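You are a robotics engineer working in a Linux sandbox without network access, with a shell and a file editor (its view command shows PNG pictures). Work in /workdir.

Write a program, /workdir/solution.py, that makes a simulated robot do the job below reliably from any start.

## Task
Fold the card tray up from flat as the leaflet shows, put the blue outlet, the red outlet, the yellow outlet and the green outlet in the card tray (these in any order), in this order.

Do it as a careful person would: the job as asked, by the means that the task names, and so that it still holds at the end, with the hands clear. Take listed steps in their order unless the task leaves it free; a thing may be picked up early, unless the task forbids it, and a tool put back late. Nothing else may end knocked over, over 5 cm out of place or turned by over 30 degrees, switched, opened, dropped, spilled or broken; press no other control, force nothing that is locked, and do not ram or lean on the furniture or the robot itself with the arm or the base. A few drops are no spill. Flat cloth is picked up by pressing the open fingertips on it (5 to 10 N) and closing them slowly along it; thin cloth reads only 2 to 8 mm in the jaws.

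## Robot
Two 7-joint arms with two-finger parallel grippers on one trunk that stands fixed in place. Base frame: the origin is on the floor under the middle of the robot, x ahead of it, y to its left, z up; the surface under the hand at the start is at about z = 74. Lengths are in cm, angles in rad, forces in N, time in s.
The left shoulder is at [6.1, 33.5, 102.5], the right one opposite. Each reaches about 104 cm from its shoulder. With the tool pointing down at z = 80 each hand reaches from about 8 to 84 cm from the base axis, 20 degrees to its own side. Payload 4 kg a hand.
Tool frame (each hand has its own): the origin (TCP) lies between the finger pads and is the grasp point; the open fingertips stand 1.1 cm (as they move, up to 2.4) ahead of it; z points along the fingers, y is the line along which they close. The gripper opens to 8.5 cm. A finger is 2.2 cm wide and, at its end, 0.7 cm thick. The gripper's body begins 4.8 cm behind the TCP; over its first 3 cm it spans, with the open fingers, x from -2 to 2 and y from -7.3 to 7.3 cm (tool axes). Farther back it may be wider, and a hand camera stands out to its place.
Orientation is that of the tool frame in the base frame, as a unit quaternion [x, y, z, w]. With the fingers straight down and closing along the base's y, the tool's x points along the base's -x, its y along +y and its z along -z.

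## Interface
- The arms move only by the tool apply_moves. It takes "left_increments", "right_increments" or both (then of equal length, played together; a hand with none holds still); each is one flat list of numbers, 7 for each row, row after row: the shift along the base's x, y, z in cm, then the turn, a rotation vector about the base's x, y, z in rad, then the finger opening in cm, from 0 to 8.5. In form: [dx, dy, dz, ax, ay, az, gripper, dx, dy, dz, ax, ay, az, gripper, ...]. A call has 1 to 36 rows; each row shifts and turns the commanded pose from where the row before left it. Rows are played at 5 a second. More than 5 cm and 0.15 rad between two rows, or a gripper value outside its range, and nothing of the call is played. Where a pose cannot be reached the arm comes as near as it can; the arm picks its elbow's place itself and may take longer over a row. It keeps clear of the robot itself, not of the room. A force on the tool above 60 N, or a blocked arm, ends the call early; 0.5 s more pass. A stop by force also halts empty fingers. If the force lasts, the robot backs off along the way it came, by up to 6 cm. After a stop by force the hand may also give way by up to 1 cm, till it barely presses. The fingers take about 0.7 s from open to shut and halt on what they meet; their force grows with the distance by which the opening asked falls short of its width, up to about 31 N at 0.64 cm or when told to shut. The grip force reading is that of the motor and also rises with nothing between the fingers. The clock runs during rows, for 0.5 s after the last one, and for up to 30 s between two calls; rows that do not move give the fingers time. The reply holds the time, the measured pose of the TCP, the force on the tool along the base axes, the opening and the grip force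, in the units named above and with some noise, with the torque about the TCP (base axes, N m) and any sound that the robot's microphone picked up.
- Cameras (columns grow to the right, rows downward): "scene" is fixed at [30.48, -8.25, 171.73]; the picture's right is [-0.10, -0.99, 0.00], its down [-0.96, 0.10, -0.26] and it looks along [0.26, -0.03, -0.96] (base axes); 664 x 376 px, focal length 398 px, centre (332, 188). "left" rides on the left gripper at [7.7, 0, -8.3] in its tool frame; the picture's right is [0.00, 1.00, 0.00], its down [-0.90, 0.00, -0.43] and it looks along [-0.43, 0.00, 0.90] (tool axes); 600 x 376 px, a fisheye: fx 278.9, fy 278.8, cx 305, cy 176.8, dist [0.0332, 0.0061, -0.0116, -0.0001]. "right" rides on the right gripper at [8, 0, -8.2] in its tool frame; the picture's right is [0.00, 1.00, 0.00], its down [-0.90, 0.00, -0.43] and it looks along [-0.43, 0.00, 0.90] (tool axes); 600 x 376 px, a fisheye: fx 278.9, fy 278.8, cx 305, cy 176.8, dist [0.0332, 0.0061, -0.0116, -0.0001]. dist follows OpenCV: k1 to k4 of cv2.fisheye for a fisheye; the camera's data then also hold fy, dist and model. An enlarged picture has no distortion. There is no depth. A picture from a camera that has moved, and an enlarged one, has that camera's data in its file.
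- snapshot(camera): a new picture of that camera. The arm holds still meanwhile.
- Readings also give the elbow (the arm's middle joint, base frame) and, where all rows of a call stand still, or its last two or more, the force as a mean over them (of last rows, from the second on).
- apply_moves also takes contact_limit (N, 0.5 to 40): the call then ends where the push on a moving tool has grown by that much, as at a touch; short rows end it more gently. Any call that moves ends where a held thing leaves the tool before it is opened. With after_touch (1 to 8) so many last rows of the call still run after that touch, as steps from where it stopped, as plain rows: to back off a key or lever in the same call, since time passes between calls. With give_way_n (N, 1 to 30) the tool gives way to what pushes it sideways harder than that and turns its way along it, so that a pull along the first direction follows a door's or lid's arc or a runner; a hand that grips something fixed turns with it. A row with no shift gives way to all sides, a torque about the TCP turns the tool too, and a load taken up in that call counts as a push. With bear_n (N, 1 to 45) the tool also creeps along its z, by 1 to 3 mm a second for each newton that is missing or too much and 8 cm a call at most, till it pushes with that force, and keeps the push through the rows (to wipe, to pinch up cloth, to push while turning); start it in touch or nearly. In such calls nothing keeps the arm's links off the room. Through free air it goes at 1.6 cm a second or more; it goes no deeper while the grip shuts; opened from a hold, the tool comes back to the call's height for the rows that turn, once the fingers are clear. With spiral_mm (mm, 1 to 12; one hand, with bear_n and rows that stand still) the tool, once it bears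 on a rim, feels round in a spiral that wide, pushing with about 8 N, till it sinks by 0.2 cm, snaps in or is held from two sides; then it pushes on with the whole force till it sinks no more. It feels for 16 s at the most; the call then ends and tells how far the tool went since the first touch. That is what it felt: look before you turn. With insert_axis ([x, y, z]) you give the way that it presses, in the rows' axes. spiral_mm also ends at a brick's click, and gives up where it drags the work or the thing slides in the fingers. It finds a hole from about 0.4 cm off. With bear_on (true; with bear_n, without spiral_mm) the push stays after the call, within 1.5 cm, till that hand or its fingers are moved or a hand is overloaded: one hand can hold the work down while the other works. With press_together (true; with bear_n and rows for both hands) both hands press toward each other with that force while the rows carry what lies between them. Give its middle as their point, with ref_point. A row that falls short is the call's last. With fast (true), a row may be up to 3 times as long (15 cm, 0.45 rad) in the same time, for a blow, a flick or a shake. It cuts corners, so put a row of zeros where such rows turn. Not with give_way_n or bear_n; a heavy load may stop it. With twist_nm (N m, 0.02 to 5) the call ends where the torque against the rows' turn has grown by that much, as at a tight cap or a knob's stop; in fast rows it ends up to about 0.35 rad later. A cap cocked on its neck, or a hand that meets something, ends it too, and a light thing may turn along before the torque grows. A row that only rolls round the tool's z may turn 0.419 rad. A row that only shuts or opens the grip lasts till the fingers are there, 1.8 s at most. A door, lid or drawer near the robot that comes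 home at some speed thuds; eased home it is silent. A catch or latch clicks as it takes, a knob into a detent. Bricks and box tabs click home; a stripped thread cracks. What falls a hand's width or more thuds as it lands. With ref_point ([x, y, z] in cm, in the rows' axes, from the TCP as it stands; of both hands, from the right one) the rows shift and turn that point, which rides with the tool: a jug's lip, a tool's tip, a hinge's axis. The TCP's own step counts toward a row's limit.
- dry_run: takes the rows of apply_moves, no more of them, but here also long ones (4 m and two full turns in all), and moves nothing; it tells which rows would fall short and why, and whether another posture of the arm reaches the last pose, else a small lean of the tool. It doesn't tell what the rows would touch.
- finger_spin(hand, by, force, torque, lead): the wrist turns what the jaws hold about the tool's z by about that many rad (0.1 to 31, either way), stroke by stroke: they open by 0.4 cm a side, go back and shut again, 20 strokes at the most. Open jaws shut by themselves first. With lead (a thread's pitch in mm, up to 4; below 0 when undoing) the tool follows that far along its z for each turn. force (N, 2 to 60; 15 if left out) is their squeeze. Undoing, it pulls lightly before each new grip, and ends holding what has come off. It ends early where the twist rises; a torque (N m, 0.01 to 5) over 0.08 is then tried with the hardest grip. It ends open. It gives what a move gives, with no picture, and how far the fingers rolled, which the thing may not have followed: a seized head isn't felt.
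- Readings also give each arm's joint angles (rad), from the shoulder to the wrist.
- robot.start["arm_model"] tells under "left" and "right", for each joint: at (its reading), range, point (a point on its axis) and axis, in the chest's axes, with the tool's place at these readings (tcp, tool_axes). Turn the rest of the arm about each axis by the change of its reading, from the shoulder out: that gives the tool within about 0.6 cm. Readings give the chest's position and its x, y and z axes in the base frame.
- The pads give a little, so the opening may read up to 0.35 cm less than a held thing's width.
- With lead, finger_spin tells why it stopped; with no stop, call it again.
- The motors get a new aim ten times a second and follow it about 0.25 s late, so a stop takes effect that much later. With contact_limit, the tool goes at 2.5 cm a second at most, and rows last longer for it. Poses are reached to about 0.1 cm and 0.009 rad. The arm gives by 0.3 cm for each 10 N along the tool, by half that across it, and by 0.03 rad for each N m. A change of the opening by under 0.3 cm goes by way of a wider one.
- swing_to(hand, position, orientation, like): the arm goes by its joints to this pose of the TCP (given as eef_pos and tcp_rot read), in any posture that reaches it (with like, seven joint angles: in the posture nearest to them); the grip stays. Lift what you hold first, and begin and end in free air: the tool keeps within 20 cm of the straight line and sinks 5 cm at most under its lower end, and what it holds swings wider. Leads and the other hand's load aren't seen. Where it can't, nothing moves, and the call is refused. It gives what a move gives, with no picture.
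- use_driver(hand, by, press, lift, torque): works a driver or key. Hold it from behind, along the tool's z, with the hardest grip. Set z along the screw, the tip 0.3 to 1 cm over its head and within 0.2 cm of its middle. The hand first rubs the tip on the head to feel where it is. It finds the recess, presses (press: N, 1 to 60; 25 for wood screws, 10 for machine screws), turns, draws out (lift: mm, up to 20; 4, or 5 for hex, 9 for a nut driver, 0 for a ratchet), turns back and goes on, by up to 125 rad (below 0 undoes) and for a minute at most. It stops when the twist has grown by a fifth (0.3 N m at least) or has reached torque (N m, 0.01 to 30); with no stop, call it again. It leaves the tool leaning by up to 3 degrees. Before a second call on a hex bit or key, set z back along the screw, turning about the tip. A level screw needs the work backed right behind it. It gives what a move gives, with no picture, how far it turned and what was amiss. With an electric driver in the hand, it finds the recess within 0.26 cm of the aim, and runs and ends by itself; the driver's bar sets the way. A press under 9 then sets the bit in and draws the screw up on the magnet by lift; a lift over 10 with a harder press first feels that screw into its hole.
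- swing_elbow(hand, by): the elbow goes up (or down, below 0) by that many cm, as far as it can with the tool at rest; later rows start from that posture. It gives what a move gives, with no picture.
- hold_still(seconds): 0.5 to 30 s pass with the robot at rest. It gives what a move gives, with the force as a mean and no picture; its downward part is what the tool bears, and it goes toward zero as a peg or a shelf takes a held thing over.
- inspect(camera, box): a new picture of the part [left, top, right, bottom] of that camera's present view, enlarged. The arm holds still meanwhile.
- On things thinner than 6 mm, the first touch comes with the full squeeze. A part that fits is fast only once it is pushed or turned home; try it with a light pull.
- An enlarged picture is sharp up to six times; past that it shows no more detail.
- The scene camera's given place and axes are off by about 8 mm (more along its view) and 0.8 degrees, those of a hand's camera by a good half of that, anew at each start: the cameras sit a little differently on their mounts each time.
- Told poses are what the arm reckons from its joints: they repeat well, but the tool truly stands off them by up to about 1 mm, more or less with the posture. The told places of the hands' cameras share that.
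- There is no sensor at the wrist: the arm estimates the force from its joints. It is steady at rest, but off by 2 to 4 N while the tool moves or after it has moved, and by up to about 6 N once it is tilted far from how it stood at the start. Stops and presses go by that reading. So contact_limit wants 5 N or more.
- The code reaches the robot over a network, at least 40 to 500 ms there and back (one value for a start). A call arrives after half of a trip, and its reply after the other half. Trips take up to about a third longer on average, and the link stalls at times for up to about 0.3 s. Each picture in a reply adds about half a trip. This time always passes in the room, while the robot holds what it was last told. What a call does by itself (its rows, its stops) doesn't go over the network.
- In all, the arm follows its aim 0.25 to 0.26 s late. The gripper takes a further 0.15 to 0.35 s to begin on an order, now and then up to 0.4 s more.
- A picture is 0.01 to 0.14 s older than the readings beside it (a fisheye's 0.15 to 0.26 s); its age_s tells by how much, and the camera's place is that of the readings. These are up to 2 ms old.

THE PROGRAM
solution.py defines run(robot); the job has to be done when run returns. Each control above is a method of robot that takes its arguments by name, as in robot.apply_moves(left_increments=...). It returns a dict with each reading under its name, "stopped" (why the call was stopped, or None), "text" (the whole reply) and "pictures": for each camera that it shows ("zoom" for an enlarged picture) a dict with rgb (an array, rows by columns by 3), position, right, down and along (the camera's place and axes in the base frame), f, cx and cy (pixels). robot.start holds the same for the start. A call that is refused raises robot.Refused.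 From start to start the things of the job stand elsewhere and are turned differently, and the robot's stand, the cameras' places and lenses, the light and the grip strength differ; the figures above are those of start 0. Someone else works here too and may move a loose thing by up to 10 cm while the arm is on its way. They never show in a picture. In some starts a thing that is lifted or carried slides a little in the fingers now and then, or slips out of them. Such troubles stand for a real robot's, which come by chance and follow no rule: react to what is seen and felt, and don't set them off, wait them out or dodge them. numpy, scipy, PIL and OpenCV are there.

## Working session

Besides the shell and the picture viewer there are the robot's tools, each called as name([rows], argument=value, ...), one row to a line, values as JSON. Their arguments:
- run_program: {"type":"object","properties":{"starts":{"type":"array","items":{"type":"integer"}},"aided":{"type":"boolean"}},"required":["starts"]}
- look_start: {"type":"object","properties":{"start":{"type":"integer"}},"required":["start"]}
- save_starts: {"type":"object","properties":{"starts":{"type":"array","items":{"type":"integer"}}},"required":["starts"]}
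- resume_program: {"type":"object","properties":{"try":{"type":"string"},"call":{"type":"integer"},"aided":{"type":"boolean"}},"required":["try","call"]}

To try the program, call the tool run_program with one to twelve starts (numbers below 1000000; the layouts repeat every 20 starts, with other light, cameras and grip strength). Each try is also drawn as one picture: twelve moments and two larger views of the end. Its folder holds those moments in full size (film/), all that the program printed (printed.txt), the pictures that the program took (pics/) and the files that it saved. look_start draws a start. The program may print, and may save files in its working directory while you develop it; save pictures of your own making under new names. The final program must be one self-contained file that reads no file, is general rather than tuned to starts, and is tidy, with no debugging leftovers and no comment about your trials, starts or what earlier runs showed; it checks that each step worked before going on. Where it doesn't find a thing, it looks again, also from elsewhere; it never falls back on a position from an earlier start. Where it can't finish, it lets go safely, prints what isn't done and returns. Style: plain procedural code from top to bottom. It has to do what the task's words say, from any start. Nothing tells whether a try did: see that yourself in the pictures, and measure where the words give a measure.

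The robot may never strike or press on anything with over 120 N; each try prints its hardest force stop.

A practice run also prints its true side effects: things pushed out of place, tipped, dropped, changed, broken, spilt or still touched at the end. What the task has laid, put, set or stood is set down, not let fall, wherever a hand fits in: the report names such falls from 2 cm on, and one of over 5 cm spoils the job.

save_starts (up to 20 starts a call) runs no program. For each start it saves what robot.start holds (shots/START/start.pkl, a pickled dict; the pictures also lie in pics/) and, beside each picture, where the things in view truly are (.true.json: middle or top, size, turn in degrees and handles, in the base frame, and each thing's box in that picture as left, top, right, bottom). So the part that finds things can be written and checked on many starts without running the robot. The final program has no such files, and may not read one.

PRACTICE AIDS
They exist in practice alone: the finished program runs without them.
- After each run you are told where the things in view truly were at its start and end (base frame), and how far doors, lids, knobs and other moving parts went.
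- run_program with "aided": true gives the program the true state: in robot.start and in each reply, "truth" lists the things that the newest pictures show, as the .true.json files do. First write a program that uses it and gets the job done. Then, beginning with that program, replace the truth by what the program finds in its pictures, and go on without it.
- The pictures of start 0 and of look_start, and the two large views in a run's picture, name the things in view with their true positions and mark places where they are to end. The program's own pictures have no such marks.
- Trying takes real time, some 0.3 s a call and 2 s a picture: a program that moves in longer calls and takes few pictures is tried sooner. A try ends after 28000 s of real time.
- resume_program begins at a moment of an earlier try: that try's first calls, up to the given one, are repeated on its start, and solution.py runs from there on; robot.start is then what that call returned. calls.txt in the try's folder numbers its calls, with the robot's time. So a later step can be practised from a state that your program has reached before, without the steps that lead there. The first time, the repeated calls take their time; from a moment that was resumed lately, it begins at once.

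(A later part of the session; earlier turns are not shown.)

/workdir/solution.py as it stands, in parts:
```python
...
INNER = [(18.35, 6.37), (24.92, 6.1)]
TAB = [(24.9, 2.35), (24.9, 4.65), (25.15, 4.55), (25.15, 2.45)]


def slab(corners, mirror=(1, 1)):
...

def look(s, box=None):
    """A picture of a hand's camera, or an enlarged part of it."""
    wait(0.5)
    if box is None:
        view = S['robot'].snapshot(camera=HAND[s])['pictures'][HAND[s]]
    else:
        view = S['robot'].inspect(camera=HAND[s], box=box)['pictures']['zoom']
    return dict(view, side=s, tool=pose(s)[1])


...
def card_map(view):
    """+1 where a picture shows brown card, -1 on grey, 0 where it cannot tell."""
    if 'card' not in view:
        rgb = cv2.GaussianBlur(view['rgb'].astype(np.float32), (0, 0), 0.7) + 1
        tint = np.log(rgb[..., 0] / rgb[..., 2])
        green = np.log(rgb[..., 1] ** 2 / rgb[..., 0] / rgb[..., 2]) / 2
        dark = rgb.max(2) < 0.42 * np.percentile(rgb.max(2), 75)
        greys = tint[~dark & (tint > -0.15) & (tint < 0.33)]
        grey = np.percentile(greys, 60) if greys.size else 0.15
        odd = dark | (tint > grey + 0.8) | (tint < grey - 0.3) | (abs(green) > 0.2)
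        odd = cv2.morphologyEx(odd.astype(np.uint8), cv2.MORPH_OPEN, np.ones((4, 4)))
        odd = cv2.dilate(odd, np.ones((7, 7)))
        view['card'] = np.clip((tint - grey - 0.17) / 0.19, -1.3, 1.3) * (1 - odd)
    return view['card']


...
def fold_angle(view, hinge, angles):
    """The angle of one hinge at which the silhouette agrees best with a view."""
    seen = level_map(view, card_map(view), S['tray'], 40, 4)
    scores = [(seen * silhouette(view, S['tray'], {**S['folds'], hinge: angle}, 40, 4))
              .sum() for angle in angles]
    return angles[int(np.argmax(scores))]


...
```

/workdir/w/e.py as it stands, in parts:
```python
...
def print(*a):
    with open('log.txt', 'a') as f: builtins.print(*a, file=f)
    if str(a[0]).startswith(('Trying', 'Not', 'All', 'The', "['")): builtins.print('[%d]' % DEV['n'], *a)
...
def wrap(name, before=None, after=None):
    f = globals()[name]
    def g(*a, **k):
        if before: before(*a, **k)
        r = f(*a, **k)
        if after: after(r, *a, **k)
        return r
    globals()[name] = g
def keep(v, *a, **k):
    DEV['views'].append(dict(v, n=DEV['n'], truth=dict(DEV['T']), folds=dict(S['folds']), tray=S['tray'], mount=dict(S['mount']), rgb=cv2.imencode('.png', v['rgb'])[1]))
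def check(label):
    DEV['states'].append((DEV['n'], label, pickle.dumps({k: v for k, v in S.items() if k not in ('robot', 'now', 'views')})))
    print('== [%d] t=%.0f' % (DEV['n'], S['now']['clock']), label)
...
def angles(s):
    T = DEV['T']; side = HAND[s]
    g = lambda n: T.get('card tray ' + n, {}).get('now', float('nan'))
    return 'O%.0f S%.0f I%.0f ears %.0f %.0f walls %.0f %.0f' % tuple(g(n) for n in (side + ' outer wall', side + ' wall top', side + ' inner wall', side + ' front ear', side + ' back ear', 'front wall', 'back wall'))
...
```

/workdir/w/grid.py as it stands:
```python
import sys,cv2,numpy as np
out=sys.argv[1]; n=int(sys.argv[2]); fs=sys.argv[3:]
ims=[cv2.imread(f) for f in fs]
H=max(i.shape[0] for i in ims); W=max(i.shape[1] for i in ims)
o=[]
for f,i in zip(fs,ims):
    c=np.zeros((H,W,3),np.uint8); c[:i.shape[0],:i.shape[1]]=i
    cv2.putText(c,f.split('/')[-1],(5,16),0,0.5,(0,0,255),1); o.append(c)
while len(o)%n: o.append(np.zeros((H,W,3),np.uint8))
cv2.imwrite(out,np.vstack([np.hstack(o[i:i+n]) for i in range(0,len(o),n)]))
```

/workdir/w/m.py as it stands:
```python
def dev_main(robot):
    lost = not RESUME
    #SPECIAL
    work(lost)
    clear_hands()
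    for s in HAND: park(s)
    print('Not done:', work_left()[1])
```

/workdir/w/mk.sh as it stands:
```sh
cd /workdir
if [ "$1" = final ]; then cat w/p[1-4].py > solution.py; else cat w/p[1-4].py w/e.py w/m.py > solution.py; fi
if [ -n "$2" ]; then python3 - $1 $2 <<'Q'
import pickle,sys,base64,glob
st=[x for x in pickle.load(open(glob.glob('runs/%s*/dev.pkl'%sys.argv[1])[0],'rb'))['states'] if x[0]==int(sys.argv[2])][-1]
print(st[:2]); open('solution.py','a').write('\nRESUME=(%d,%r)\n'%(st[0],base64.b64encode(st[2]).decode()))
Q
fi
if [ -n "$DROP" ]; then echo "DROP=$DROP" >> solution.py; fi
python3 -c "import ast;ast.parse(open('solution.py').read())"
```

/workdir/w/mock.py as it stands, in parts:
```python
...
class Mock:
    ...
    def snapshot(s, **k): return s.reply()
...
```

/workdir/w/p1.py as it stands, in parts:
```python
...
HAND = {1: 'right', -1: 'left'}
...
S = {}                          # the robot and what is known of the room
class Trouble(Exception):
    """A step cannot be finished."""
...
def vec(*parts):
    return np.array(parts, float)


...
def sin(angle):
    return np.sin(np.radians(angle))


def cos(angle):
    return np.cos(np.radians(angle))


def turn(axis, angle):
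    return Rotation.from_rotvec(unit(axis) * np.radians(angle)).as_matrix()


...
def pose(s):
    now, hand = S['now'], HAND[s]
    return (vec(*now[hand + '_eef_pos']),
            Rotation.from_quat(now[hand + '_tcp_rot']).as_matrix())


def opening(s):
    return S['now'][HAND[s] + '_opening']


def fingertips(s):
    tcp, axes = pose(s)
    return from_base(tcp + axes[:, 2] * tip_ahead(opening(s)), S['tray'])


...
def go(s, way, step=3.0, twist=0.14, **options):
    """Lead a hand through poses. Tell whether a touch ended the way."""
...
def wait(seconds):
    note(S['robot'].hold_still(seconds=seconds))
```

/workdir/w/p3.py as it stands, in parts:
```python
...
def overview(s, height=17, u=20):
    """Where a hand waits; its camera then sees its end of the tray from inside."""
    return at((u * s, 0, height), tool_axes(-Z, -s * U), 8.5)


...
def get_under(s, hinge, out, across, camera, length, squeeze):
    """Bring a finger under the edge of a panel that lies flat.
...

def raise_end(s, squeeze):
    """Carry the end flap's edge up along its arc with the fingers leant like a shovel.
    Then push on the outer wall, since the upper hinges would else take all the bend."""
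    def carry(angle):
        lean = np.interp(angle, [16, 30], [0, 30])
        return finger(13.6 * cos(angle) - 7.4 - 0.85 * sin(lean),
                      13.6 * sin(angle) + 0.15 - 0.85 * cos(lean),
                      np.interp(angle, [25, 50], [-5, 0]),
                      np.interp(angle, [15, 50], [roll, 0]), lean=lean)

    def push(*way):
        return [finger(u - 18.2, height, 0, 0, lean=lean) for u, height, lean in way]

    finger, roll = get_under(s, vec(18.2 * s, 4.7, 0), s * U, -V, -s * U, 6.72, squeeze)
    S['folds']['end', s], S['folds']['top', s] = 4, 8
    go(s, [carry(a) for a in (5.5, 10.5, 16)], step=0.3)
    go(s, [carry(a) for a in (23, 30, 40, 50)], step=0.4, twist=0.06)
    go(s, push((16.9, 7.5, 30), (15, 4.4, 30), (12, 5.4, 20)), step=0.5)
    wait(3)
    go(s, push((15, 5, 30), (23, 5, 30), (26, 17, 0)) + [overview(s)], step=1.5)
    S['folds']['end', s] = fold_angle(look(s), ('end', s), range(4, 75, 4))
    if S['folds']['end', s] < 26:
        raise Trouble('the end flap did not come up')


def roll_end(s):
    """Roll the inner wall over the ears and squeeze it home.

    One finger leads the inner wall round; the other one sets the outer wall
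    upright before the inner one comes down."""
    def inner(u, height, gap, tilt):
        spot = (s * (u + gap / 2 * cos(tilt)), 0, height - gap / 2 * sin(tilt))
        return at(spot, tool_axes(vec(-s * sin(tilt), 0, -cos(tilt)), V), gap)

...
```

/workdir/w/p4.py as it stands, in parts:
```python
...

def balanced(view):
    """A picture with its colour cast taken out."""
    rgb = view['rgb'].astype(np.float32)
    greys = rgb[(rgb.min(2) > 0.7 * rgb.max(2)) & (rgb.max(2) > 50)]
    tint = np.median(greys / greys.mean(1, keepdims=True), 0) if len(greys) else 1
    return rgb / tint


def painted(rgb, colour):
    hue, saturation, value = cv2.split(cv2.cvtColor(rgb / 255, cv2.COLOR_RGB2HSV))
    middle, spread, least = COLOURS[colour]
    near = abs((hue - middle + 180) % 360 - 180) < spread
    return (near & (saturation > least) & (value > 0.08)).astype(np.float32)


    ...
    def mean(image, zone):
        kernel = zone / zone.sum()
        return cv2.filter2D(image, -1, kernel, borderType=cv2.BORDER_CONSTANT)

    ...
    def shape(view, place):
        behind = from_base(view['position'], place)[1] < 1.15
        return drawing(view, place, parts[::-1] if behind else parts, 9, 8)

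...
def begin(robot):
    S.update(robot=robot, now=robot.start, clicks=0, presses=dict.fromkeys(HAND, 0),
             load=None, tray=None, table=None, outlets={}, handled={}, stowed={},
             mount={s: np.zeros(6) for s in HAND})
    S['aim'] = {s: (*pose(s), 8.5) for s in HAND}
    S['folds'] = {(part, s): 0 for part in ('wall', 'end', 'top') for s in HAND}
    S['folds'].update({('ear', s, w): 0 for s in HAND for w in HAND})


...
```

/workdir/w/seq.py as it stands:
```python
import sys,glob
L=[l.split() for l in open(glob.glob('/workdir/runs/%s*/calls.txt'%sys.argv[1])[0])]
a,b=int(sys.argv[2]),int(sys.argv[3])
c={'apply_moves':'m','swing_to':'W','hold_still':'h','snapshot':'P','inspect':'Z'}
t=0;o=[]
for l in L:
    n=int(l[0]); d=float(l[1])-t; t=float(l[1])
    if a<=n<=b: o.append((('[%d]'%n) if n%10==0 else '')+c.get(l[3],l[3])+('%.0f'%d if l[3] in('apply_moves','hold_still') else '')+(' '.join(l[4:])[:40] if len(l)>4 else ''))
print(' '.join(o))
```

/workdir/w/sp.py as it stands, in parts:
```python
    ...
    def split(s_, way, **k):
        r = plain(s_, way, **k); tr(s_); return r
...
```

```bash
cd /workdir/w; python3 - <<'Q'
def sub(fn, pairs):
    t = open(fn).read()
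    for a, b in pairs:
        assert t.count(a) == 1, (a, t.count(a))
        t = t.replace(a, b)
    open(fn, 'w').write(t)
t=open('p3.py').read()
a=t.index('def raise_end'); b=t.index('def roll_end')
new='''def raise_end(s, squeeze):
    """Stand the end flap up against the ears. At first its edge is carried along an
    arc, with the fingers leant like a shovel, so that the upper hinges do not curl."""
    def carry(angle):
        lean = np.interp(angle, [16, 30], [0, 30])
        return finger(13.6 * cos(angle) - 7.4 - 0.85 * sin(lean),
                      13.6 * sin(angle) + 0.15 - 0.85 * cos(lean),
                      np.interp(angle, [25, 50], [-5, 0]),
                      np.interp(angle, [15, 50], [roll, 0]), lean=lean)

    def push(u, height, lean=0):
        return finger(u - 18.2, height, 0, 0, lean=lean)

    finger, roll = get_under(s, vec(18.2 * s, 4.7, 0), s * U, -V, -s * U, 6.72, squeeze)
    S['folds']['end', s], S['folds']['top', s] = 4, 10
    go(s, [carry(a) for a in (5.5, 10.5, 16)], step=0.3)
    go(s, [carry(a) for a in (23, 30, 40, 50)], step=0.4, twist=0.06)
    go(s, [push(16.9, 10.5, 15), push(14.2, 11.3), push(11.6, 11.8), push(8.5, 11.6)],
       step=0.6, twist=0.08)
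    go(s, [push(23, 11.6), push(23, 17), overview(s)], step=1.5)
    S['folds']['end', s] = fold_angle(look(s), ('end', s), range(4, 75, 4))
    if S['folds']['end', s] < 26:
        raise Trouble('the end flap did not come up')


'''
open('p3.py','w').write(t[:a]+new+t[b:])
sub('p2.py', [
('''def look(s, box=None):
    """A picture of a hand's camera, or an enlarged part of it."""
    wait(0.5)
    if box is None:
        view = S['robot'].snapshot(camera=HAND[s])['pictures'][HAND[s]]
    else:
        view = S['robot'].inspect(camera=HAND[s], box=box)['pictures']['zoom']
    return dict(view, side=s, tool=pose(s)[1])
''', '''def tint(rgb):
    return np.log(rgb[..., 0] / rgb[..., 2])


def learn_cast(s, rgb):
    """Find the colour in which a camera shows the grey table: of all its pictures so
    far, a common tint beside which that of the card is common too."""
    pixels = cv2.blur(rgb, (4, 4))[::8, ::8].reshape(-1, 3)
    pixels = S['pixels'][s] = np.vstack([S['pixels'][s], pixels[pixels.min(1) > 50]])
    tints = tint(pixels)

    def near(value):
        return abs(tints - value) < 0.03

    greys = pixels[near(max(np.arange(-0.6, 0.8, 0.01),
                            key=lambda grey: near(grey).sum() * near(grey + BROWN).sum()))]
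    if len(greys):
        S['cast'][s] = np.median(greys / greys.mean(1, keepdims=True), 0)


def look(s, box=None):
    """A picture of a hand's camera, or an enlarged part of it, in true colours."""
    wait(0.5)
    if box is None:
        view = S['robot'].snapshot(camera=HAND[s])['pictures'][HAND[s]]
        learn_cast(s, view['rgb'])
    else:
        view = S['robot'].inspect(camera=HAND[s], box=box)['pictures']['zoom']
    rgb = (view['rgb'] / S['cast'][s]).astype(np.float32)
    return dict(view, rgb=rgb, side=s, tool=pose(s)[1])
'''),
("""        rgb = cv2.GaussianBlur(view['rgb'].astype(np.float32), (0, 0), 0.7) + 1
        tint = np.log(rgb[..., 0] / rgb[..., 2])
""", """        rgb = cv2.GaussianBlur(view['rgb'], (0, 0), 0.7) + 1
        brown = tint(rgb) / BROWN
"""),
("""        greys = tint[~dark & (tint > -0.15) & (tint < 0.33)]
        grey = np.percentile(greys, 60) if greys.size else 0.15
        odd = dark | (tint > grey + 0.8) | (tint < grey - 0.3) | (abs(green) > 0.2)
""", """        odd = dark | (brown > 2.15) | (brown < -0.8) | (abs(green) > 0.2)
"""),
("np.clip((tint - grey - 0.17) / 0.19, -1.3, 1.3)", "np.clip(2 * brown - 0.94, -1.3, 1.3)"),
("TAB = [(24.9, 2.35), (24.9, 4.65), (25.15, 4.55), (25.15, 2.45)]\n", "TAB = [(24.9, 2.35), (24.9, 4.65), (25.15, 4.55), (25.15, 2.45)]\nBROWN = 0.375                   # the card's tint, counted from the table's\n"),
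])
t=open('p4.py').read()
a=t.index('def balanced'); b=t.index('def painted')
t=t[:a]+t[b:]
t=t.replace('balanced(view)',"view['rgb']")
open('p4.py','w').write(t)
sub('p4.py', [
("""             mount={s: np.zeros(6) for s in HAND})
""", """             mount={s: np.zeros(6) for s in HAND}, cast=dict.fromkeys(HAND, 1),
             pixels={s: np.zeros((0, 3)) for s in HAND})
""")])
sub('e.py', [("rgb=cv2.imencode('.png', v['rgb'])[1]", "rgb=cv2.imencode('.png', v['rgb'].clip(0, 255).astype(np.uint8))[1]"),
("if k not in ('robot', 'now', 'views')", "if k not in ('robot', 'now', 'views', 'pixels')")])
Q
grep -n "view\['rgb'\]" p4.py
cat > t22.py <<'Q'
import sys; args=sys.argv[1:]; sys.argv=['x']; exec(open('/workdir/w/t20.py').read().split("if __name__")[0])
import os,time
def fresh(): S.update(cast=dict.fromkeys(HAND,1),pixels={s:np.zeros((0,3)) for s in HAND})
bad=0;n=0
for d in sorted(glob.glob('/workdir/runs/0[345]*')):
    fs=[f for f in sorted(glob.glob(d+'/pics/*.png')) if ('left' in f or 'right' in f) and not f.split('/')[-1].startswith('000')]
    if len(fs)<12: continue
    fresh(); hist={1:[],-1:[]}
    for f in fs:
        im=cv2.imread(f)[...,::-1].copy()
        if im.shape[:2]!=(376,600): continue
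        s=1 if 'right' in f.split('/')[-1] else -1
        t0=time.time(); learn_cast(s,im); dt=time.time()-t0; hist[s].append(tint(S['cast'][s]))
    n+=1
    print(d.split('/')[-1],*['%.2f/%.2f..%.2f'%(h[0],min(h),max(h)) for h in hist.values() if h],end=' | ')
print(dt)
Q
python3 t22.py
```

```text
41:    rgb = level_map(view, view['rgb'], MIDDLE, HALF, 4, LID)
50:    mask = painted(level_map(view, view['rgb'], MIDDLE, HALF, 4, 4.5), colour)
59:    image, guess = view['rgb'], S['outlets'][colour]
95:        return [painted(level_map(view, view['rgb'], place, 9 + reach, 8), colour)
118:    box = np.clip([pixel - half, pixel + half], 0, view['rgb'].shape[1::-1])
030_start20 0.03/0.03..0.03 0.07/0.07..0.07 | 030_start24 0.11/0.11..0.11 0.02/0.02..0.02 | 030_start27 0.10/0.10..0.10 0.17/0.17..0.17 | 030_start39 0.10/0.10..0.10 0.14/0.14..0.14 | 031_start39 0.11/0.11..0.11 0.14/0.14..0.14 | 032_start39 0.10/0.10..0.11 0.14/0.14..0.14 | 037_start39 0.11/0.10..0.11 0.15/0.15..0.15 | 038_start41 0.09/0.09..0.09 0.12/0.12..0.12 | 038_start47 0.06/0.06..0.07 0.01/0.01..0.01 | 038_start48 0.20/0.20..0.20 0.20/0.20..0.20 | 039_start42 0.21/0.20..0.22 0.13/0.13..0.13 | 039_start43 0.17/0.17..0.17 0.03/0.03..0.04 | 039_start44 0.19/0.19..0.21 0.17/0.17..0.17 | 039_start48 0.20/0.20..0.20 0.20/0.20..0.20 | 040_start45 0.18/0.18..0.18 0.14/0.14..0.14 | 040_start46 0.09/0.09..0.09 0.11/0.11..0.11 | 040_start49 0.15/0.15..0.16 0.15/0.15..0.15 | 040_start60 0.13/0.13..0.13 0.15/0.15..0.15 | 041_start60 0.13/0.13..0.13 0.15/0.15..0.15 | 042_start46 0.09/0.09..0.09 0.11/0.11..0.11 | 042_start50 0.13/0.13..0.13 0.10/0.10..0.10 | 042_start51 0.11/0.11..0.11 0.06/0.05..0.06 | 042_start52 0.07/0.06..0.07 0.09/0.09..0.09 | 042_start53 0.12/0.12..0.12 0.11/0.11..0.11 | 042_start54 0.04/0.04..0.04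 0.03/0.03..0.03 | 043_start40 0.09/0.09..0.09 0.16/0.16..0.16 | 043_start55 0.13/0.13..0.13 0.12/0.11..0.12 | 043_start56 0.21/0.21..0.21 0.18/0.18..0.18 | 043_start57 0.19/0.19..0.19 0.16/0.16..0.16 | 043_start58 0.13/0.12..0.13 0.07/0.06..0.07 | 043_start59 0.10/0.10..0.10 0.06/0.06..0.06 | 045_start60 0.13/0.13..0.13 | 046_start66 0.16/0.16..0.16 0.06/0.06..0.06 | 046_start73 0.23/0.23..0.24 0.18/0.18..0.19 | 046_start78 0.20/0.19..0.20 0.25/0.24..0.25 | 046_start80 0.14/0.14..0.14 0.26/0.26..0.26 | 050_start61 0.07/0.07..0.07 0.06/0.06..0.06 | 050_start62 0.02/0.02..0.02 0.05/0.05..0.05 | 050_start63 0.17/0.17..0.19 0.16/0.16..0.16 | 050_start64 0.03/0.03..0.04 0.05/0.05..0.05 | 050_start73 0.23/0.23..0.24 0.18/0.18..0.19 | 050_start93 0.14/0.14..0.14 0.14/0.14..0.14 | 055_start101 0.23/0.22..0.23 0.14/0.14..0.15 | 055_start102 0.06/0.05..0.06 0.29/0.29..0.29 | 055_start103 0.19/0.19..0.20 0.15/0.15..0.15 | 055_start104 -0.19/-0.19..-0.19 0.06/0.05..0.06 | 055_start105 0.07/0.07..0.07 0.08/0.08..0.08 | 055_start106 0.20/0.19..0.20 0.12/0.12..0.12 | 0.03291749954223633
```

```bash
cd /workdir/w; cat >> e.py <<'Q'
def after_press(r, s):
    print('   pressed', fingertips(s).round(2), 'F', S['now'][HAND[s] + '_ft_force'], 'clicks', S['clicks'])
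wrap('press_end', after=after_press)
def watch(r, s, way, *a, **k):
    if len(way) == 6 and way[0][2] == 0 and np.allclose(way[0][0], way[-1][0]): print('   closed', fingertips(s).round(2), 'g%.2f' % opening(s), 'F', (vec(*S['now'][HAND[s] + '_ft_force']) @ turn(Z, S['tray'][2])).round(0))
    if k.get('contact_limit') == 8: print('   touch', fingertips(s).round(2))
wrap('go', after=watch)
wrap('raise_end', after=lambda r, s, q: print('   raised', angles(s)))
Q
cd ..; sh w/mk.sh
```

```text
(no output)
```

run_program(starts=[101,103,104,106], aided=true)

```text
start 101: the program ran to its end; ended at 1013 s after 406 calls; force stops 0; side effects: none; picture: runs/057_start101/film.png
truly, at the start (base frame, cm): card tray middle [41.4, 13.9, 74.1], turned -77.0 degrees; blue outlet middle [63.6, 16.2, 76.9], turned -17.0 degrees; card tray inside top [41.7, 14.0, 74.3], turned -77.0 degrees; red outlet middle [67.3, 3.5, 76.9], turned -79.0 degrees; yellow outlet middle [72.2, 17.2, 76.9], turned -1.0 degrees; green outlet middle [60.6, -14.8, 76.9], turned -63.0 degrees; card tray left back ear middle [47.9, 29.4, 74.1], turned to 0.0 degrees (shut 90.0, open 0.0); card tray back wall middle [51.2, 16.3, 74.1], turned to 0.0 degrees (shut 90.0, open 0.0); card tray left outer wall middle [38.1, 27.8, 74.1], turned to 0.0 degrees (shut 90.0, open 0.0); card tray left wall top middle [37.2, 31.4, 74.1], turned to 0.0 degrees (shut 90.0, open 0.0); card tray left inner wall middle [36.3, 35.0, 74.1], turned to 0.0 degrees (shut 90.0, open 0.0); card tray right inner wall middle [46.4, -7.1, 74.1], turned to 0.0 degrees (shut 90.0, open 0.0); card tray right wall top middle [45.5, -3.6, 74.1], turned to 0.0 degrees (shut 90.0, open 0.0); card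 tray right outer wall middle [44.7, 0.1, 74.1], turned to 0.0 degrees (shut 90.0, open 0.0); card tray left front ear middle [28.6, 24.8, 74.1], turned to 0.0 degrees (shut 90.0, open 0.0); card tray right front ear middle [34.8, -1.5, 74.1], turned to 0.0 degrees (shut 90.0, open 0.0)
truly, at the end (base frame, cm): card tray middle [46.3, 16.5, 74.1], turned -90.0 degrees; blue outlet middle [43.2, 20.1, 77.2], turned 0.0 degrees; card tray inside top [46.7, 16.5, 74.3], turned -90.0 degrees; red outlet middle [49.4, 11.6, 77.2], turned 1.0 degrees; yellow outlet middle [49.0, 20.2, 77.2], turned 1.0 degrees; green outlet middle [43.0, 11.5, 77.2], turned 2.0 degrees; lamp barrel middle [55.4, -48.5, 75.6], turned -90.0 degrees; frosted lens middle [55.4, -57.5, 75.2], turned -90.0 degrees; card tray left wall top middle [46.2, 27.0, 81.0], turned to 88.3 degrees (shut 90.0, open 0.0); card tray left front ear middle [42.3, 27.0, 77.6], turned to 89.6 degrees (shut 90.0, open 0.0); glare ring middle [55.4, -66.5, 74.9], turned -90.0 degrees; card tray left outer wall middle [46.2, 27.4, 77.6], turned to 89.6 degrees (shut 90.0, open 0.0); card tray left inner wall middle [46.2, 26.6, 77.6], turned to 91.1 degrees (shut 90.0, open 0.0); card tray left back ear middle [50.0, 27.0, 77.5], turned to 89.6 degrees (shut 90.0, open 0.0); heat sink middle [67.4, -55.5, 75.2], turned -90.0 degrees; diode board middle [65.4, -66.0, 74.9], turned -90.0 degrees
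truly, parts that move: card tray left back ear turns from 90 (shut) to 0 (open) degrees: 0 at the start, -35.9 to 146.6 on the way, 89.6 at the end; card tray back wall turns from 90 (shut) to 0 (open) degrees: 0 at the start, 0 to 149 on the way, 88 at the end; card tray left outer wall turns from 90 (shut) to 0 (open) degrees: 0 at the start, 0 to 90.4 on the way, 89.6 at the end; card tray left wall top turns from 90 (shut) to 0 (open) degrees: 0 at the start, -0.1 to 98.1 on the way, 88.3 at the end; card tray left inner wall turns from 90 (shut) to 0 (open) degrees: 0 at the start, 0 to 108.8 on the way, 91.1 at the end; card tray right inner wall turns from 90 (shut) to 0 (open) degrees: 0 at the start, 0 to 109.4 on the way, 93.6 at the end; card tray right wall top turns from 90 (shut) to 0 (open) degrees: 0 at the start, 0 to 96.7 on the way, 85.8 at the end; card tray right outer wall turns from 90 (shut) to 0 (open) degrees: 0 at the start, 0 to 90.4 on the way, 89.6 at the end
[406] Not done: []

start 103: the program ran to its end; ended at 1574 s after 782 calls; force stops 0; side effects: tested was dropped, not set down; green outlet was let fall 9 cm into its place; picture: runs/057_start103/film.png
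truly, at the start (base frame, cm): card tray middle [42.7, 2.4, 74.1], turned -69.0 degrees; blue outlet middle [58.9, 28.6, 76.9], turned 17.0 degrees; card tray inside top [43.1, 2.6, 74.3], turned -69.0 degrees; red outlet middle [69.3, 17.4, 76.9], turned -165.0 degrees; yellow outlet middle [68.0, 4.7, 76.9], turned -17.0 degrees; green outlet middle [64.1, -8.8, 76.9], turned -97.0 degrees; card tray right inner wall middle [50.5, -17.8, 74.1], turned to 0.0 degrees (shut 90.0, open 0.0); card tray right wall top middle [49.2, -14.3, 74.1], turned to 0.0 degrees (shut 90.0, open 0.0); card tray right outer wall middle [47.9, -10.9, 74.1], turned to 0.0 degrees (shut 90.0, open 0.0); card tray left back ear middle [47.1, 18.6, 74.1], turned to 0.0 degrees (shut 90.0, open 0.0); card tray right back ear middle [56.8, -6.6, 74.1], turned to 0.0 degrees (shut 90.0, open 0.0); card tray right front ear middle [38.3, -13.7, 74.1], turned to 0.0 degrees (shut 90.0, open 0.0); card tray left wall top middle [36.2, 19.2, 74.1], turned to 0.0 degrees (shut 90.0, open 0.0); card tray left outer wall middle [37.6, 15.7, 74.1], turned to 0.0 degrees (shut 90.0, open 0.0); card tray left inner wall middle [34.9, 22.6, 74.1], turned to 0.0 degrees (shut 90.0, open 0.0); card tray back wall middle [52.1, 6.1, 74.1], turned to 0.0 degrees (shut 90.0, open 0.0)
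truly, at the end (base frame, cm): card tray middle [42.5, 9.0, 74.1], turned -75.0 degrees; blue outlet middle [38.6, 11.9, 77.2], turned 15.0 degrees; card tray inside top [42.9, 9.1, 74.3], turned -75.0 degrees; red outlet middle [44.3, 14.5, 77.2], turned -164.0 degrees; yellow outlet middle [40.8, 3.4, 77.2], turned 15.0 degrees; green outlet middle [53.6, -7.6, 76.7], turned -96.0 degrees; lamp barrel middle [55.4, -48.5, 75.6], turned -90.0 degrees; frosted lens middle [55.4, -57.5, 75.2], turned -90.0 degrees; glare ring middle [55.4, -66.5, 74.9], turned -90.0 degrees; card tray left wall top middle [39.8, 19.2, 81.0], turned to 89.0 degrees (shut 90.0, open 0.0); heat sink middle [67.4, -55.5, 75.2], turned -90.0 degrees; card tray left back ear middle [43.5, 20.2, 77.6], turned to 89.6 degrees (shut 90.0, open 0.0); card tray left outer wall middle [39.7, 19.5, 77.6], turned to 89.6 degrees (shut 90.0, open 0.0); card tray left inner wall middle [39.9, 18.8, 77.6], turned to 90.4 degrees (shut 90.0, open 0.0); diode board middle [65.4, -66.0, 74.9], turned -90.0 degrees
truly, parts that move: card tray right inner wall turns from 90 (shut) to 0 (open) degrees: 0 at the start, 0 to 109 on the way, 93.2 at the end; card tray right wall top turns from 90 (shut) to 0 (open) degrees: 0 at the start, 0 to 98 on the way, 86.2 at the end; card tray right outer wall turns from 90 (shut) to 0 (open) degrees: 0 at the start, 0 to 90.4 on the way, 89.6 at the end; card tray left back ear turns from 90 (shut) to 0 (open) degrees: 0 at the start, -39.4 to 146 on the way, 89.6 at the end; card tray right back ear turns from 90 (shut) to 0 (open) degrees: 0 at the start, -39.4 to 143.6 on the way, 89.6 at the end; card tray right front ear turns from 90 (shut) to 0 (open) degrees: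 0 at the start, -27.9 to 145.9 on the way, 89.6 at the end; card tray left wall top turns from 90 (shut) to 0 (open) degrees: 0 at the start, 0 to 97.6 on the way, 89 at the end; card tray left outer wall turns from 90 (shut) to 0 (open) degrees: 0 at the start, 0 to 90.4 on the way, 89.6 at the end
[365] Trying again, since the outlet slipped out of the fingers
[409] Trying again, since the green outlet is not where the hand looks
[479] Trying again, since the green outlet is not where the hand looks
[518] Trying again, since the green outlet is not where the hand looks
[587] Trying again, since the green outlet is not where the hand looks
[631] Trying again, since the green outlet is not where the hand looks
[690] Trying again, since the green outlet does not stay in its place
[734] Trying again, since the green outlet is not where the hand looks
[778] Trying again, since the green outlet is not where the hand looks
[782] Not done: ['put in the green outlet']

start 104: the program ran to its end; ended at 1032 s after 467 calls; force stops 0; side effects: none; picture: runs/057_start104/film.png
truly, at the start (base frame, cm): card tray middle [38.5, 1.5, 74.1], turned -70.0 degrees; blue outlet middle [60.3, 24.1, 76.9], turned 143.0 degrees; card tray inside top [38.9, 1.7, 74.3], turned -70.0 degrees; red outlet middle [62.6, 8.7, 76.9], turned 91.0 degrees; yellow outlet middle [60.7, -6.5, 76.9], turned 153.0 degrees; green outlet middle [74.0, -16.3, 76.9], turned 139.0 degrees; card tray right inner wall middle [45.8, -18.9, 74.1], turned to 0.0 degrees (shut 90.0, open 0.0); card tray right wall top middle [44.6, -15.4, 74.1], turned to 0.0 degrees (shut 90.0, open 0.0); card tray left back ear middle [43.3, 17.6, 74.1], turned to 0.0 degrees (shut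 90.0, open 0.0); card tray right outer wall middle [43.3, -11.9, 74.1], turned to 0.0 degrees (shut 90.0, open 0.0); card tray right back ear middle [52.4, -7.8, 74.1], turned to 0.0 degrees (shut 90.0, open 0.0); card tray right front ear middle [33.7, -14.5, 74.1], turned to 0.0 degrees (shut 90.0, open 0.0); card tray left wall top middle [32.4, 18.5, 74.1], turned to 0.0 degrees (shut 90.0, open 0.0); card tray left outer wall middle [33.7, 14.9, 74.1], turned to 0.0 degrees (shut 90.0, open 0.0); card tray left inner wall middle [31.2, 21.9, 74.1], turned to 0.0 degrees (shut 90.0, open 0.0); card tray back wall middle [48.0, 4.9, 74.1], turned to 0.0 degrees (shut 90.0, open 0.0)
truly, at the end (base frame, cm): card tray middle [45.3, 8.2, 74.1], turned -79.0 degrees; blue outlet middle [41.4, 12.6, 77.2], turned -169.0 degrees; card tray inside top [45.7, 8.3, 74.3], turned -79.0 degrees; red outlet middle [49.2, 4.1, 77.2], turned 11.0 degrees; yellow outlet middle [43.0, 4.2, 77.2], turned -168.0 degrees; green outlet middle [47.7, 14.0, 77.2], turned -169.0 degrees; lamp barrel middle [50.4, -53.5, 75.6], turned -90.0 degrees; frosted lens middle [50.4, -62.5, 75.2], turned -90.0 degrees; glare ring middle [50.4, -71.5, 74.9], turned -90.0 degrees; heat sink middle [62.4, -60.5, 75.2], turned -90.0 degrees; card tray left wall top middle [43.4, 18.6, 81.0], turned to 88.7 degrees (shut 90.0, open 0.0); diode board middle [60.4, -71.0, 74.9], turned -90.0 degrees; card tray left outer wall middle [43.3, 18.9, 77.6], turned to 89.6 degrees (shut 90.0, open 0.0); card tray left back ear middle [47.1, 19.3, 77.5], turned to 89.6 degrees (shut 90.0, open 0.0); card tray left inner wall middle [43.5, 18.2, 77.6], turned to 90.7 degrees (shut 90.0, open 0.0)
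truly, parts that move: card tray right inner wall turns from 90 (shut) to 0 (open) degrees: 0 at the start, 0 to 110.3 on the way, 93.2 at the end; card tray right wall top turns from 90 (shut) to 0 (open) degrees: 0 at the start, 0 to 98 on the way, 86.2 at the end; card tray left back ear turns from 90 (shut) to 0 (open) degrees: 0 at the start, -35.5 to 145.8 on the way, 89.6 at the end; card tray right outer wall turns from 90 (shut) to 0 (open) degrees: 0 at the start, 0 to 90.4 on the way, 89.6 at the end; card tray right back ear turns from 90 (shut) to 0 (open) degrees: 0 at the start, -35.5 to 147.8 on the way, 89.6 at the end; card tray right front ear turns from 90 (shut) to 0 (open) degrees: 0 at the start, -27.9 to 144.9 on the way, 89.6 at the end; card tray left wall top turns from 90 (shut) to 0 (open) degrees: 0 at the start, 0 to 98 on the way, 88.7 at the end; card tray left outer wall turns from 90 (shut) to 0 (open) degrees: 0 at the start, 0 to 90.4 on the way, 89.6 at the end
[403] Trying again, since the outlet slipped out of the fingers
[430] Trying again, since the outlet slipped out of the fingers
[467] Not done: []

start 106: the program ran to its end; ended at 944 s after 408 calls; force stops 0; side effects: none; picture: runs/057_start106/film.png
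truly, at the start (base frame, cm): card tray middle [45.7, 18.7, 74.1], turned -106.0 degrees; blue outlet middle [64.6, 22.2, 76.9], turned -6.0 degrees; card tray inside top [46.0, 18.6, 74.3], turned -106.0 degrees; red outlet middle [64.4, 3.9, 76.9], turned -172.0 degrees; yellow outlet middle [68.4, -17.6, 76.9], turned -116.0 degrees; green outlet middle [63.2, -7.9, 76.9], turned -159.0 degrees; card tray right back ear middle [51.6, 3.0, 74.1], turned to 0.0 degrees (shut 90.0, open 0.0); card tray right inner wall middle [39.8, -2.2, 74.1], turned to 0.0 degrees (shut 90.0, open 0.0); card tray right wall top middle [40.8, 1.4, 74.1], turned to 0.0 degrees (shut 90.0, open 0.0); card tray left outer wall middle [49.5, 32.4, 74.1], turned to 0.0 degrees (shut 90.0, open 0.0); card tray right outer wall middle [41.8, 5.0, 74.1], turned to 0.0 degrees (shut 90.0, open 0.0); card tray left wall top middle [50.5, 36.0, 74.1], turned to 0.0 degrees (shut 90.0, open 0.0); card tray left front ear middle [39.8, 34.4, 74.1], turned to 0.0 degrees (shut 90.0, open 0.0); card tray left back ear middle [58.9, 29.0, 74.1], turned to 0.0 degrees (shut 90.0, open 0.0); card tray front wall middle [36.0, 21.4, 74.1], turned to 0.0 degrees (shut 90.0, open 0.0); card tray back wall middle [55.4, 16.0, 74.1], turned to 0.0 degrees (shut 90.0, open 0.0)
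truly, at the end (base frame, cm): card tray middle [43.8, 16.8, 74.1], turned -105.0 degrees; blue outlet middle [47.7, 19.4, 77.2], turned -15.0 degrees; card tray inside top [44.2, 16.7, 74.3], turned -105.0 degrees; red outlet middle [42.1, 22.5, 77.2], turned 165.0 degrees; yellow outlet middle [46.0, 12.3, 77.2], turned 165.0 degrees; green outlet middle [39.8, 14.0, 77.2], turned 165.0 degrees; lamp barrel middle [55.4, -48.5, 75.6], turned -90.0 degrees; frosted lens middle [55.4, -57.5, 75.2], turned -90.0 degrees; card tray left wall top middle [46.5, 27.0, 81.0], turned to 88.6 degrees (shut 90.0, open 0.0); card tray left front ear middle [42.8, 28.0, 77.6], turned to 89.5 degrees (shut 90.0, open 0.0); glare ring middle [55.4, -66.5, 74.9], turned -90.0 degrees; card tray left outer wall middle [46.6, 27.3, 77.6], turned to 89.6 degrees (shut 90.0, open 0.0); card tray left inner wall middle [46.4, 26.6, 77.6], turned to 90.8 degrees (shut 90.0, open 0.0); card tray left back ear middle [50.3, 26.0, 77.6], turned to 89.5 degrees (shut 90.0, open 0.0); heat sink middle [67.4, -55.5, 75.2], turned -90.0 degrees; card tray front wall middle [37.2, 18.6, 77.6], turned to 85.8 degrees (shut 90.0, open 0.0)
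truly, parts that move: card tray right back ear turns from 90 (shut) to 0 (open) degrees: 0 at the start, -27.9 to 144.3 on the way, 89.6 at the end; card tray right inner wall turns from 90 (shut) to 0 (open) degrees: 0 at the start, 0 to 108.7 on the way, 94.1 at the end; card tray right wall top turns from 90 (shut) to 0 (open) degrees: 0 at the start, 0 to 97.5 on the way, 85.3 at the end; card tray left outer wall turns from 90 (shut) to 0 (open) degrees: 0 at the start, 0 to 90.3 on the way, 89.6 at the end; card tray right outer wall turns from 90 (shut) to 0 (open) degrees: 0 at the start, 0 to 90.4 on the way, 89.6 at the end; card tray left wall top turns from 90 (shut) to 0 (open) degrees: 0 at the start, 0 to 98 on the way, 88.6 at the end; card tray left front ear turns from 90 (shut) to 0 (open) degrees: 0 at the start, -27.3 to 145.6 on the way, 89.5 at the end; card tray left back ear turns from 90 (shut) to 0 (open) degrees: 0 at the start, -27.9 to 145.2 on the way, 89.5 at the end
[408] Not done: []
```

```bash
cd /workdir/runs; grep -h -E "closed|touch|pressed|raised|angle \('end" 057_*/log.txt | cut -c1-90 | head -60; sed -n '/stow(/,$p' 057_start103/log.txt | cut -c1-220 | head -50; grep -A3 -B6 "slipped" 057_start104/log.txt 050_start73/log.txt | cut -c1-200; ls 057_start103/pics | grep png | sed -n '45,75p' | tr '\n' ' '
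```

```text
   angle ('end', 1) 36
   raised O90 S2 I1 ears 83 87 walls 85 88
   closed [10.71  0.13  2.4 ] g0.93 F [ 1. -0.  7.]
   touch [10.37 -0.08  7.24]
   pressed [10.21 -0.06  7.13] F [-2.3, -2.5, 15.5] clicks 2
   angle ('end', 1) 90
   angle ('end', -1) 36
   raised O41 S4 I3 ears 85 86 walls 86 88
   closed [-10.23   0.07   2.31] g2.08 F [ 2. -0.  4.]
   closed [-10.38   0.05   2.34] g1.79 F [ 2.  0. -1.]
   closed [-10.79  -0.05   2.48] g0.96 F [-3. -0. -6.]
   touch [-10.26  -0.03   7.2 ]
   pressed [-10.29   0.04   7.06] F [-3.7, -1.3, 18.4] clicks 4
   angle ('end', -1) 90
   angle ('end', 1) 36
   raised O90 S5 I2 ears 86 85 walls 87 87
   closed [10.59  0.05  2.42] g0.93 F [ 1. -2.  5.]
   touch [10.39 -0.    7.19]
   pressed [10.3   0.02  7.08] F [-3.5, -3.2, 16.3] clicks 2
   angle ('end', 1) 90
   angle ('end', -1) 36
   raised O40 S6 I4 ears 86 90 walls 86 86
   closed [-10.72   0.08   2.35] g0.93 F [-4. -1.  8.]
   touch [-10.45   0.04   7.19]
   pressed [-10.31   0.02   7.07] F [-4.5, 0.6, 21.4] clicks 4
   angle ('end', -1) 90
   angle ('end', 1) 36
   raised O90 S6 I1 ears 85 87 walls 86 88
   closed [10.04 -0.08  2.33] g2.28 F [-7.  2.  2.]
   closed [10.41 -0.09  2.46] g1.56 F [-3.  1. -1.]
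   closed [10.74 -0.07  2.54] g0.92 F [ 2. -1. -5.]
   touch [10.35 -0.13  7.21]
   pressed [10.25 -0.08  7.1 ] F [-4.4, -2.4, 15.9] clicks 2
   angle ('end', 1) 90
   angle ('end', -1) 36
   raised O42 S4 I1 ears 84 86 walls 86 88
   closed [-9.95  0.14  2.43] g2.28 F [ 7. -2.  1.]
   closed [-10.26   0.1    2.52] g1.97 F [ 5. -2.  0.]
   closed [-10.71   0.11   2.66] g0.99 F [-3. -2. -4.]
   touch [-10.4    0.11   7.16]
   pressed [-10.26   0.09   7.01] F [-5.0, 1.2, 20.3] clicks 4
   angle ('end', -1) 90
   angle ('end', 1) 36
   raised O90 S4 I2 ears 85 84 walls 86 86
   closed [10.57  0.12  2.43] g0.93 F [ 4. -2.  5.]
   touch [10.44  0.09  7.2 ]
   pressed [10.36  0.07  7.09] F [-0.3, -1.1, 12.3] clicks 2
   angle ('end', 1) 90
   angle ('end', -1) 36
   raised O41 S6 I3 ears 86 90 walls 86 86
   closed [-10.2   -0.04   2.52] g2.12 F [ 1. -2.  6.]
   closed [-10.37  -0.05   2.55] g1.83 F [-0. -0.  1.]
   closed [-10.75  -0.12   2.59] g0.93 F [-4.  2. -1.]
   touch [-10.4   -0.01   7.17]
   pressed [-10.37  -0.01   7.07] F [-4.6, 3.5, 19.2] clicks 4
   angle ('end', -1) 90
== [323] t=840 stow('blue',)
  exam blue -1 [58.6, 29.2, 107.1] err [-0.11, -0.01] 0.1 q7 2.1
  exam blue -1 [58.6, 29.2, 107.1] err [-0.09, 0.02] 0.1 q7 2.0
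   [338] lower 0.06 g6.63 [0.3, -0.3, 0.7]
   [342] lower 1.01 g4.99 [-1.9, -0.9, 1.8]
  see-1 [42.4, 8.9, -74.9] err[-0.07, -0.1, 0.07] BW=86 FW=86 LBE=90 LIW=90 LOW=90 LWT=89 RBE=90 RIW=93 ROW=90 RWT=86
== [348] t=895 stow('green',)
  exam green 1 [64.7, -8.9, 172.4] err [0.04, -0.02] -0.6 q7 2.6
  exam green 1 [64.7, -9.0, 172.9] err [0.03, -0.08] -0.1 q7 0.8
   [363] lower -0.03 g6.60 [0.3, -1.6, 0.2]
   [365] STOP stopped in row 6 (right hand): the held thing left the tool; the commanded pose is now the
Trying again, since the outlet slipped out of the fingers
   LANDED green [18.8  6.5  2.7] yaw -21 tilt 116
== [391] t=970 stow('green',)
  fallen {'name': 'green outlet', 'centre': [53.6, -7.6, 76.7], 'size': [5.0, 6.2, 5.8], 'yaw': -96.0, 'tilt': 116, 'foot_top_z': [72.6, 80.7]}
  exam green 1 [48.2, -7.3, 269.0] err [-6.01, 0.32] -85.0 q7 2.2
  fallen {'name': 'green outlet', 'centre': [53.6, -7.6, 76.7], 'size': [5.0, 6.2, 5.8], 'yaw': -96.0, 'tilt': 116, 'foot_top_z': [72.6, 80.7]}
  exam green 1 [48.6, -6.6, 245.0] err [-5.64, 1.07] 71.0 q7 1.8
Trying again, since the green outlet is not where the hand looks
== [435] t=1035 stow('yellow',)
  exam yellow -1 [68.1, 5.2, 72.9] err [-0.06, -0.03] -0.1 q7 2.7
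  exam yellow -1 [68.1, 5.2, 73.0] err [-0.03, -0.04] -0.0 q7 2.8
   [450] lower -0.07 g6.60 [0.0, -1.2, 1.6]
   [455] lower 1.46 g4.99 [0.3, -0.7, 1.9]
  see-1 [42.4, 9.0, -75.0] err[-0.08, 0.01, 0.04] BW=86 FW=86 LBE=90 LIW=90 LOW=90 LWT=89 RBE=90 RIW=93 ROW=90 RWT=86
   LANDED green [18.9  6.5  2.7] yaw -21 tilt 116
== [461] t=1083 stow('green',)
  fallen {'name': 'green outlet', 'centre': [53.6, -7.6, 76.7], 'size': [5.0, 6.2, 5.8], 'yaw': -96.0, 'tilt': 116, 'foot_top_z': [72.6, 80.7]}
  exam green 1 [48.3, -7.1, 264.0] err [-5.94, 0.59] -90.0 q7 2.2
  fallen {'name': 'green outlet', 'centre': [53.6, -7.6, 76.7], 'size': [5.0, 6.2, 5.8], 'yaw': -96.0, 'tilt': 116, 'foot_top_z': [72.6, 80.7]}
  exam green 1 [48.5, -6.6, 243.0] err [-5.69, 1.09] 69.0 q7 1.7
Trying again, since the green outlet is not where the hand looks
   LANDED green [18.9  6.5  2.7] yaw -21 tilt 116
== [505] t=1150 stow('green',)
  fallen {'name': 'green outlet', 'centre': [53.6, -7.6, 76.7], 'size': [5.0, 6.2, 5.8], 'yaw': -96.0, 'tilt': 116, 'foot_top_z': [72.6, 80.7]}
  exam green 1 [48.3, -7.0, 263.0] err [-5.89, 0.71] 89.0 q7 2.2
Trying again, since the green outlet is not where the hand looks
== [544] t=1209 stow('red',)
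  exam red -1 [69.4, 16.7, 104.9] err [-0.04, -0.08] -0.1 q7 2.6
  exam red -1 [69.4, 16.8, 103.9] err [-0.03, -0.05] -1.1 q7 2.4
   [559] lower -0.01 g6.60 [0.1, -2.1, 0.4]
   [563] lower 0.93 g5.05 [0.8, -0.6, 2.6]
  see-1 [42.4, 9.0, -74.9] err[-0.11, -0.0, 0.07] BW=86 FW=86 LBE=90 LIW=90 LOW=90 LWT=89 RBE=90 RIW=93 ROW=90 RWT=86
   LANDED green [18.9  6.5  2.7] yaw -21 tilt 116
== [569] t=1255 stow('green',)
  fallen {'name': 'green outlet', 'centre': [53.6, -7.6, 76.7], 'size': [5.0, 6.2, 5.8], 'yaw': -96.0, 'tilt': 116, 'foot_top_z': [72.6, 80.7]}
  exam green 1 [48.3, -7.1, 266.0] err [-5.87, 0.61] -88.0 q7 2.2
  fallen {'name': 'green outlet', 'centre': [53.6, -7.6, 76.7], 'size': [5.0, 6.2, 5.8], 'yaw': -96.0, 'tilt': 116, 'foot_top_z': [72.6, 80.7]}
  exam green 1 [48.6, -6.6, 243.0] err [-5.62, 1.11] 69.0 q7 1.7
Trying again, since the green outlet is not where the hand looks
057_start104/log.txt-  see-1 [45.4, 8.6, -79.6] err[0.11, 0.37, -0.59] BW=88 FW=86 LBE=90 LIW=91 LOW=90 LWT=89 RBE=90 RIW=93 ROW=90 RWT=86
057_start104/log.txt-== [385] t=901 stow('green',)
057_start104/log.txt-  exam green 1 [73.6, -16.7, 48.7] err [-0.03, 0.08] -0.3 q7 2.7
057_start104/log.txt-  exam green 1 [73.6, -16.7, 48.4] err [-0.02, 0.07] -0.6 q7 2.0
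057_start104/log.txt-   [400] lower -0.01 g6.63 [0.3, 0.3, 0.3]
057_start104/log.txt-   [403] STOP stopped in row 4 (right hand): the held thing left the tool; the commanded pose is now the
057_start104/log.txt:Trying again, since the outlet slipped out of the fingers
057_start104/log.txt-   LANDED green [29.  20.5  2.9] yaw 201 tilt 0
057_start104/log.txt-== [413] t=942 stow('green',)
057_start104/log.txt-  exam green 1 [70.4, -16.4, 31.2] err [0.07, 0.1] 0.2 q7 2.5
057_start104/log.txt-  exam green 1 [70.3, -16.5, 29.7] err [0.06, 0.06] -1.3 q7 1.5
057_start104/log.txt-   [428] lower 0.02 g6.63 [-0.5, -0.7, 0.5]
057_start104/log.txt-   [430] STOP stopped in row 6 (right hand): the held thing left the tool; the commanded pose is now the
057_start104/log.txt:Trying again, since the outlet slipped out of the fingers
057_start104/log.txt-   LANDED green [30.1 19.9  2.9] yaw 195 tilt 0
057_start104/log.txt-== [440] t=981 stow('green',)
057_start104/log.txt-  exam green 1 [69.9, -17.6, 24.3] err [0.02, 0.08] -0.7 q7 2.6
--
050_start73/log.txt-== [407] t=990 stow('yellow',)
050_start73/log.txt-  exam yellow 1 [63.9, -6.3, 179.9] err [0.16, 0.17] 0.9 q7 2.4
050_start73/log.txt-  exam yellow 1 [63.8, -6.5, 178.1] err [0.14, 0.01] -0.9 q7 0.7
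050_start73/log.txt-   [420] lower 0.02 g6.64 [1.0, 0.7, 2.6]
050_start73/log.txt-   [423] STOP stopped in row 4 (right hand): the held thing left the tool; the commanded pose is now the
050_start73/log.txt-   [423] heard: thud
050_start73/log.txt:Trying again, since the outlet slipped out of the fingers
050_start73/log.txt-   LANDED yellow [10.3 25.7  2.9] yaw 192 tilt 0
050_start73/log.txt-== [433] t=1032 stow('yellow',)
050_start73/log.txt-  exam yellow 1 [63.3, -7.1, 7.4] err [0.16, 0.2] 0.4 q7 2.4
399_left.png 405_right.png 407_zoom.png 411_right.png 413_zoom.png 425_right.png 427_left.png 433_right.png 435_left.png 442_right.png 444_left.png 450_right.png 452_zoom.png 455_right.png 457_zoom.png 460_right.png 462_zoom.png 470_right.png 472_left.png 479_right.png 481_left.png 487_right.png 489_left.png 495_left.png 497_zoom.png 500_left.png 502_zoom.png 516_left.png 522_right.png 524_zoom.png 527_right.png 
```

```bash
cd /workdir/runs/057_start103/pics; python3 ../../../w/grid.py /workdir/w/o.png 2 442_right.png 450_right.png 452_zoom.png 455_right.png; python3 ../../../w/seq.py 057_start103 360 392
```

```text
[360]h2 Z m1 m4 m3 m3 m3 m1 W m2 [370]W m1 h1 P h1 P W m1 W m1 [380]h1 P h2 P W m1 W m1 h1 P [390]h1 P W
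```

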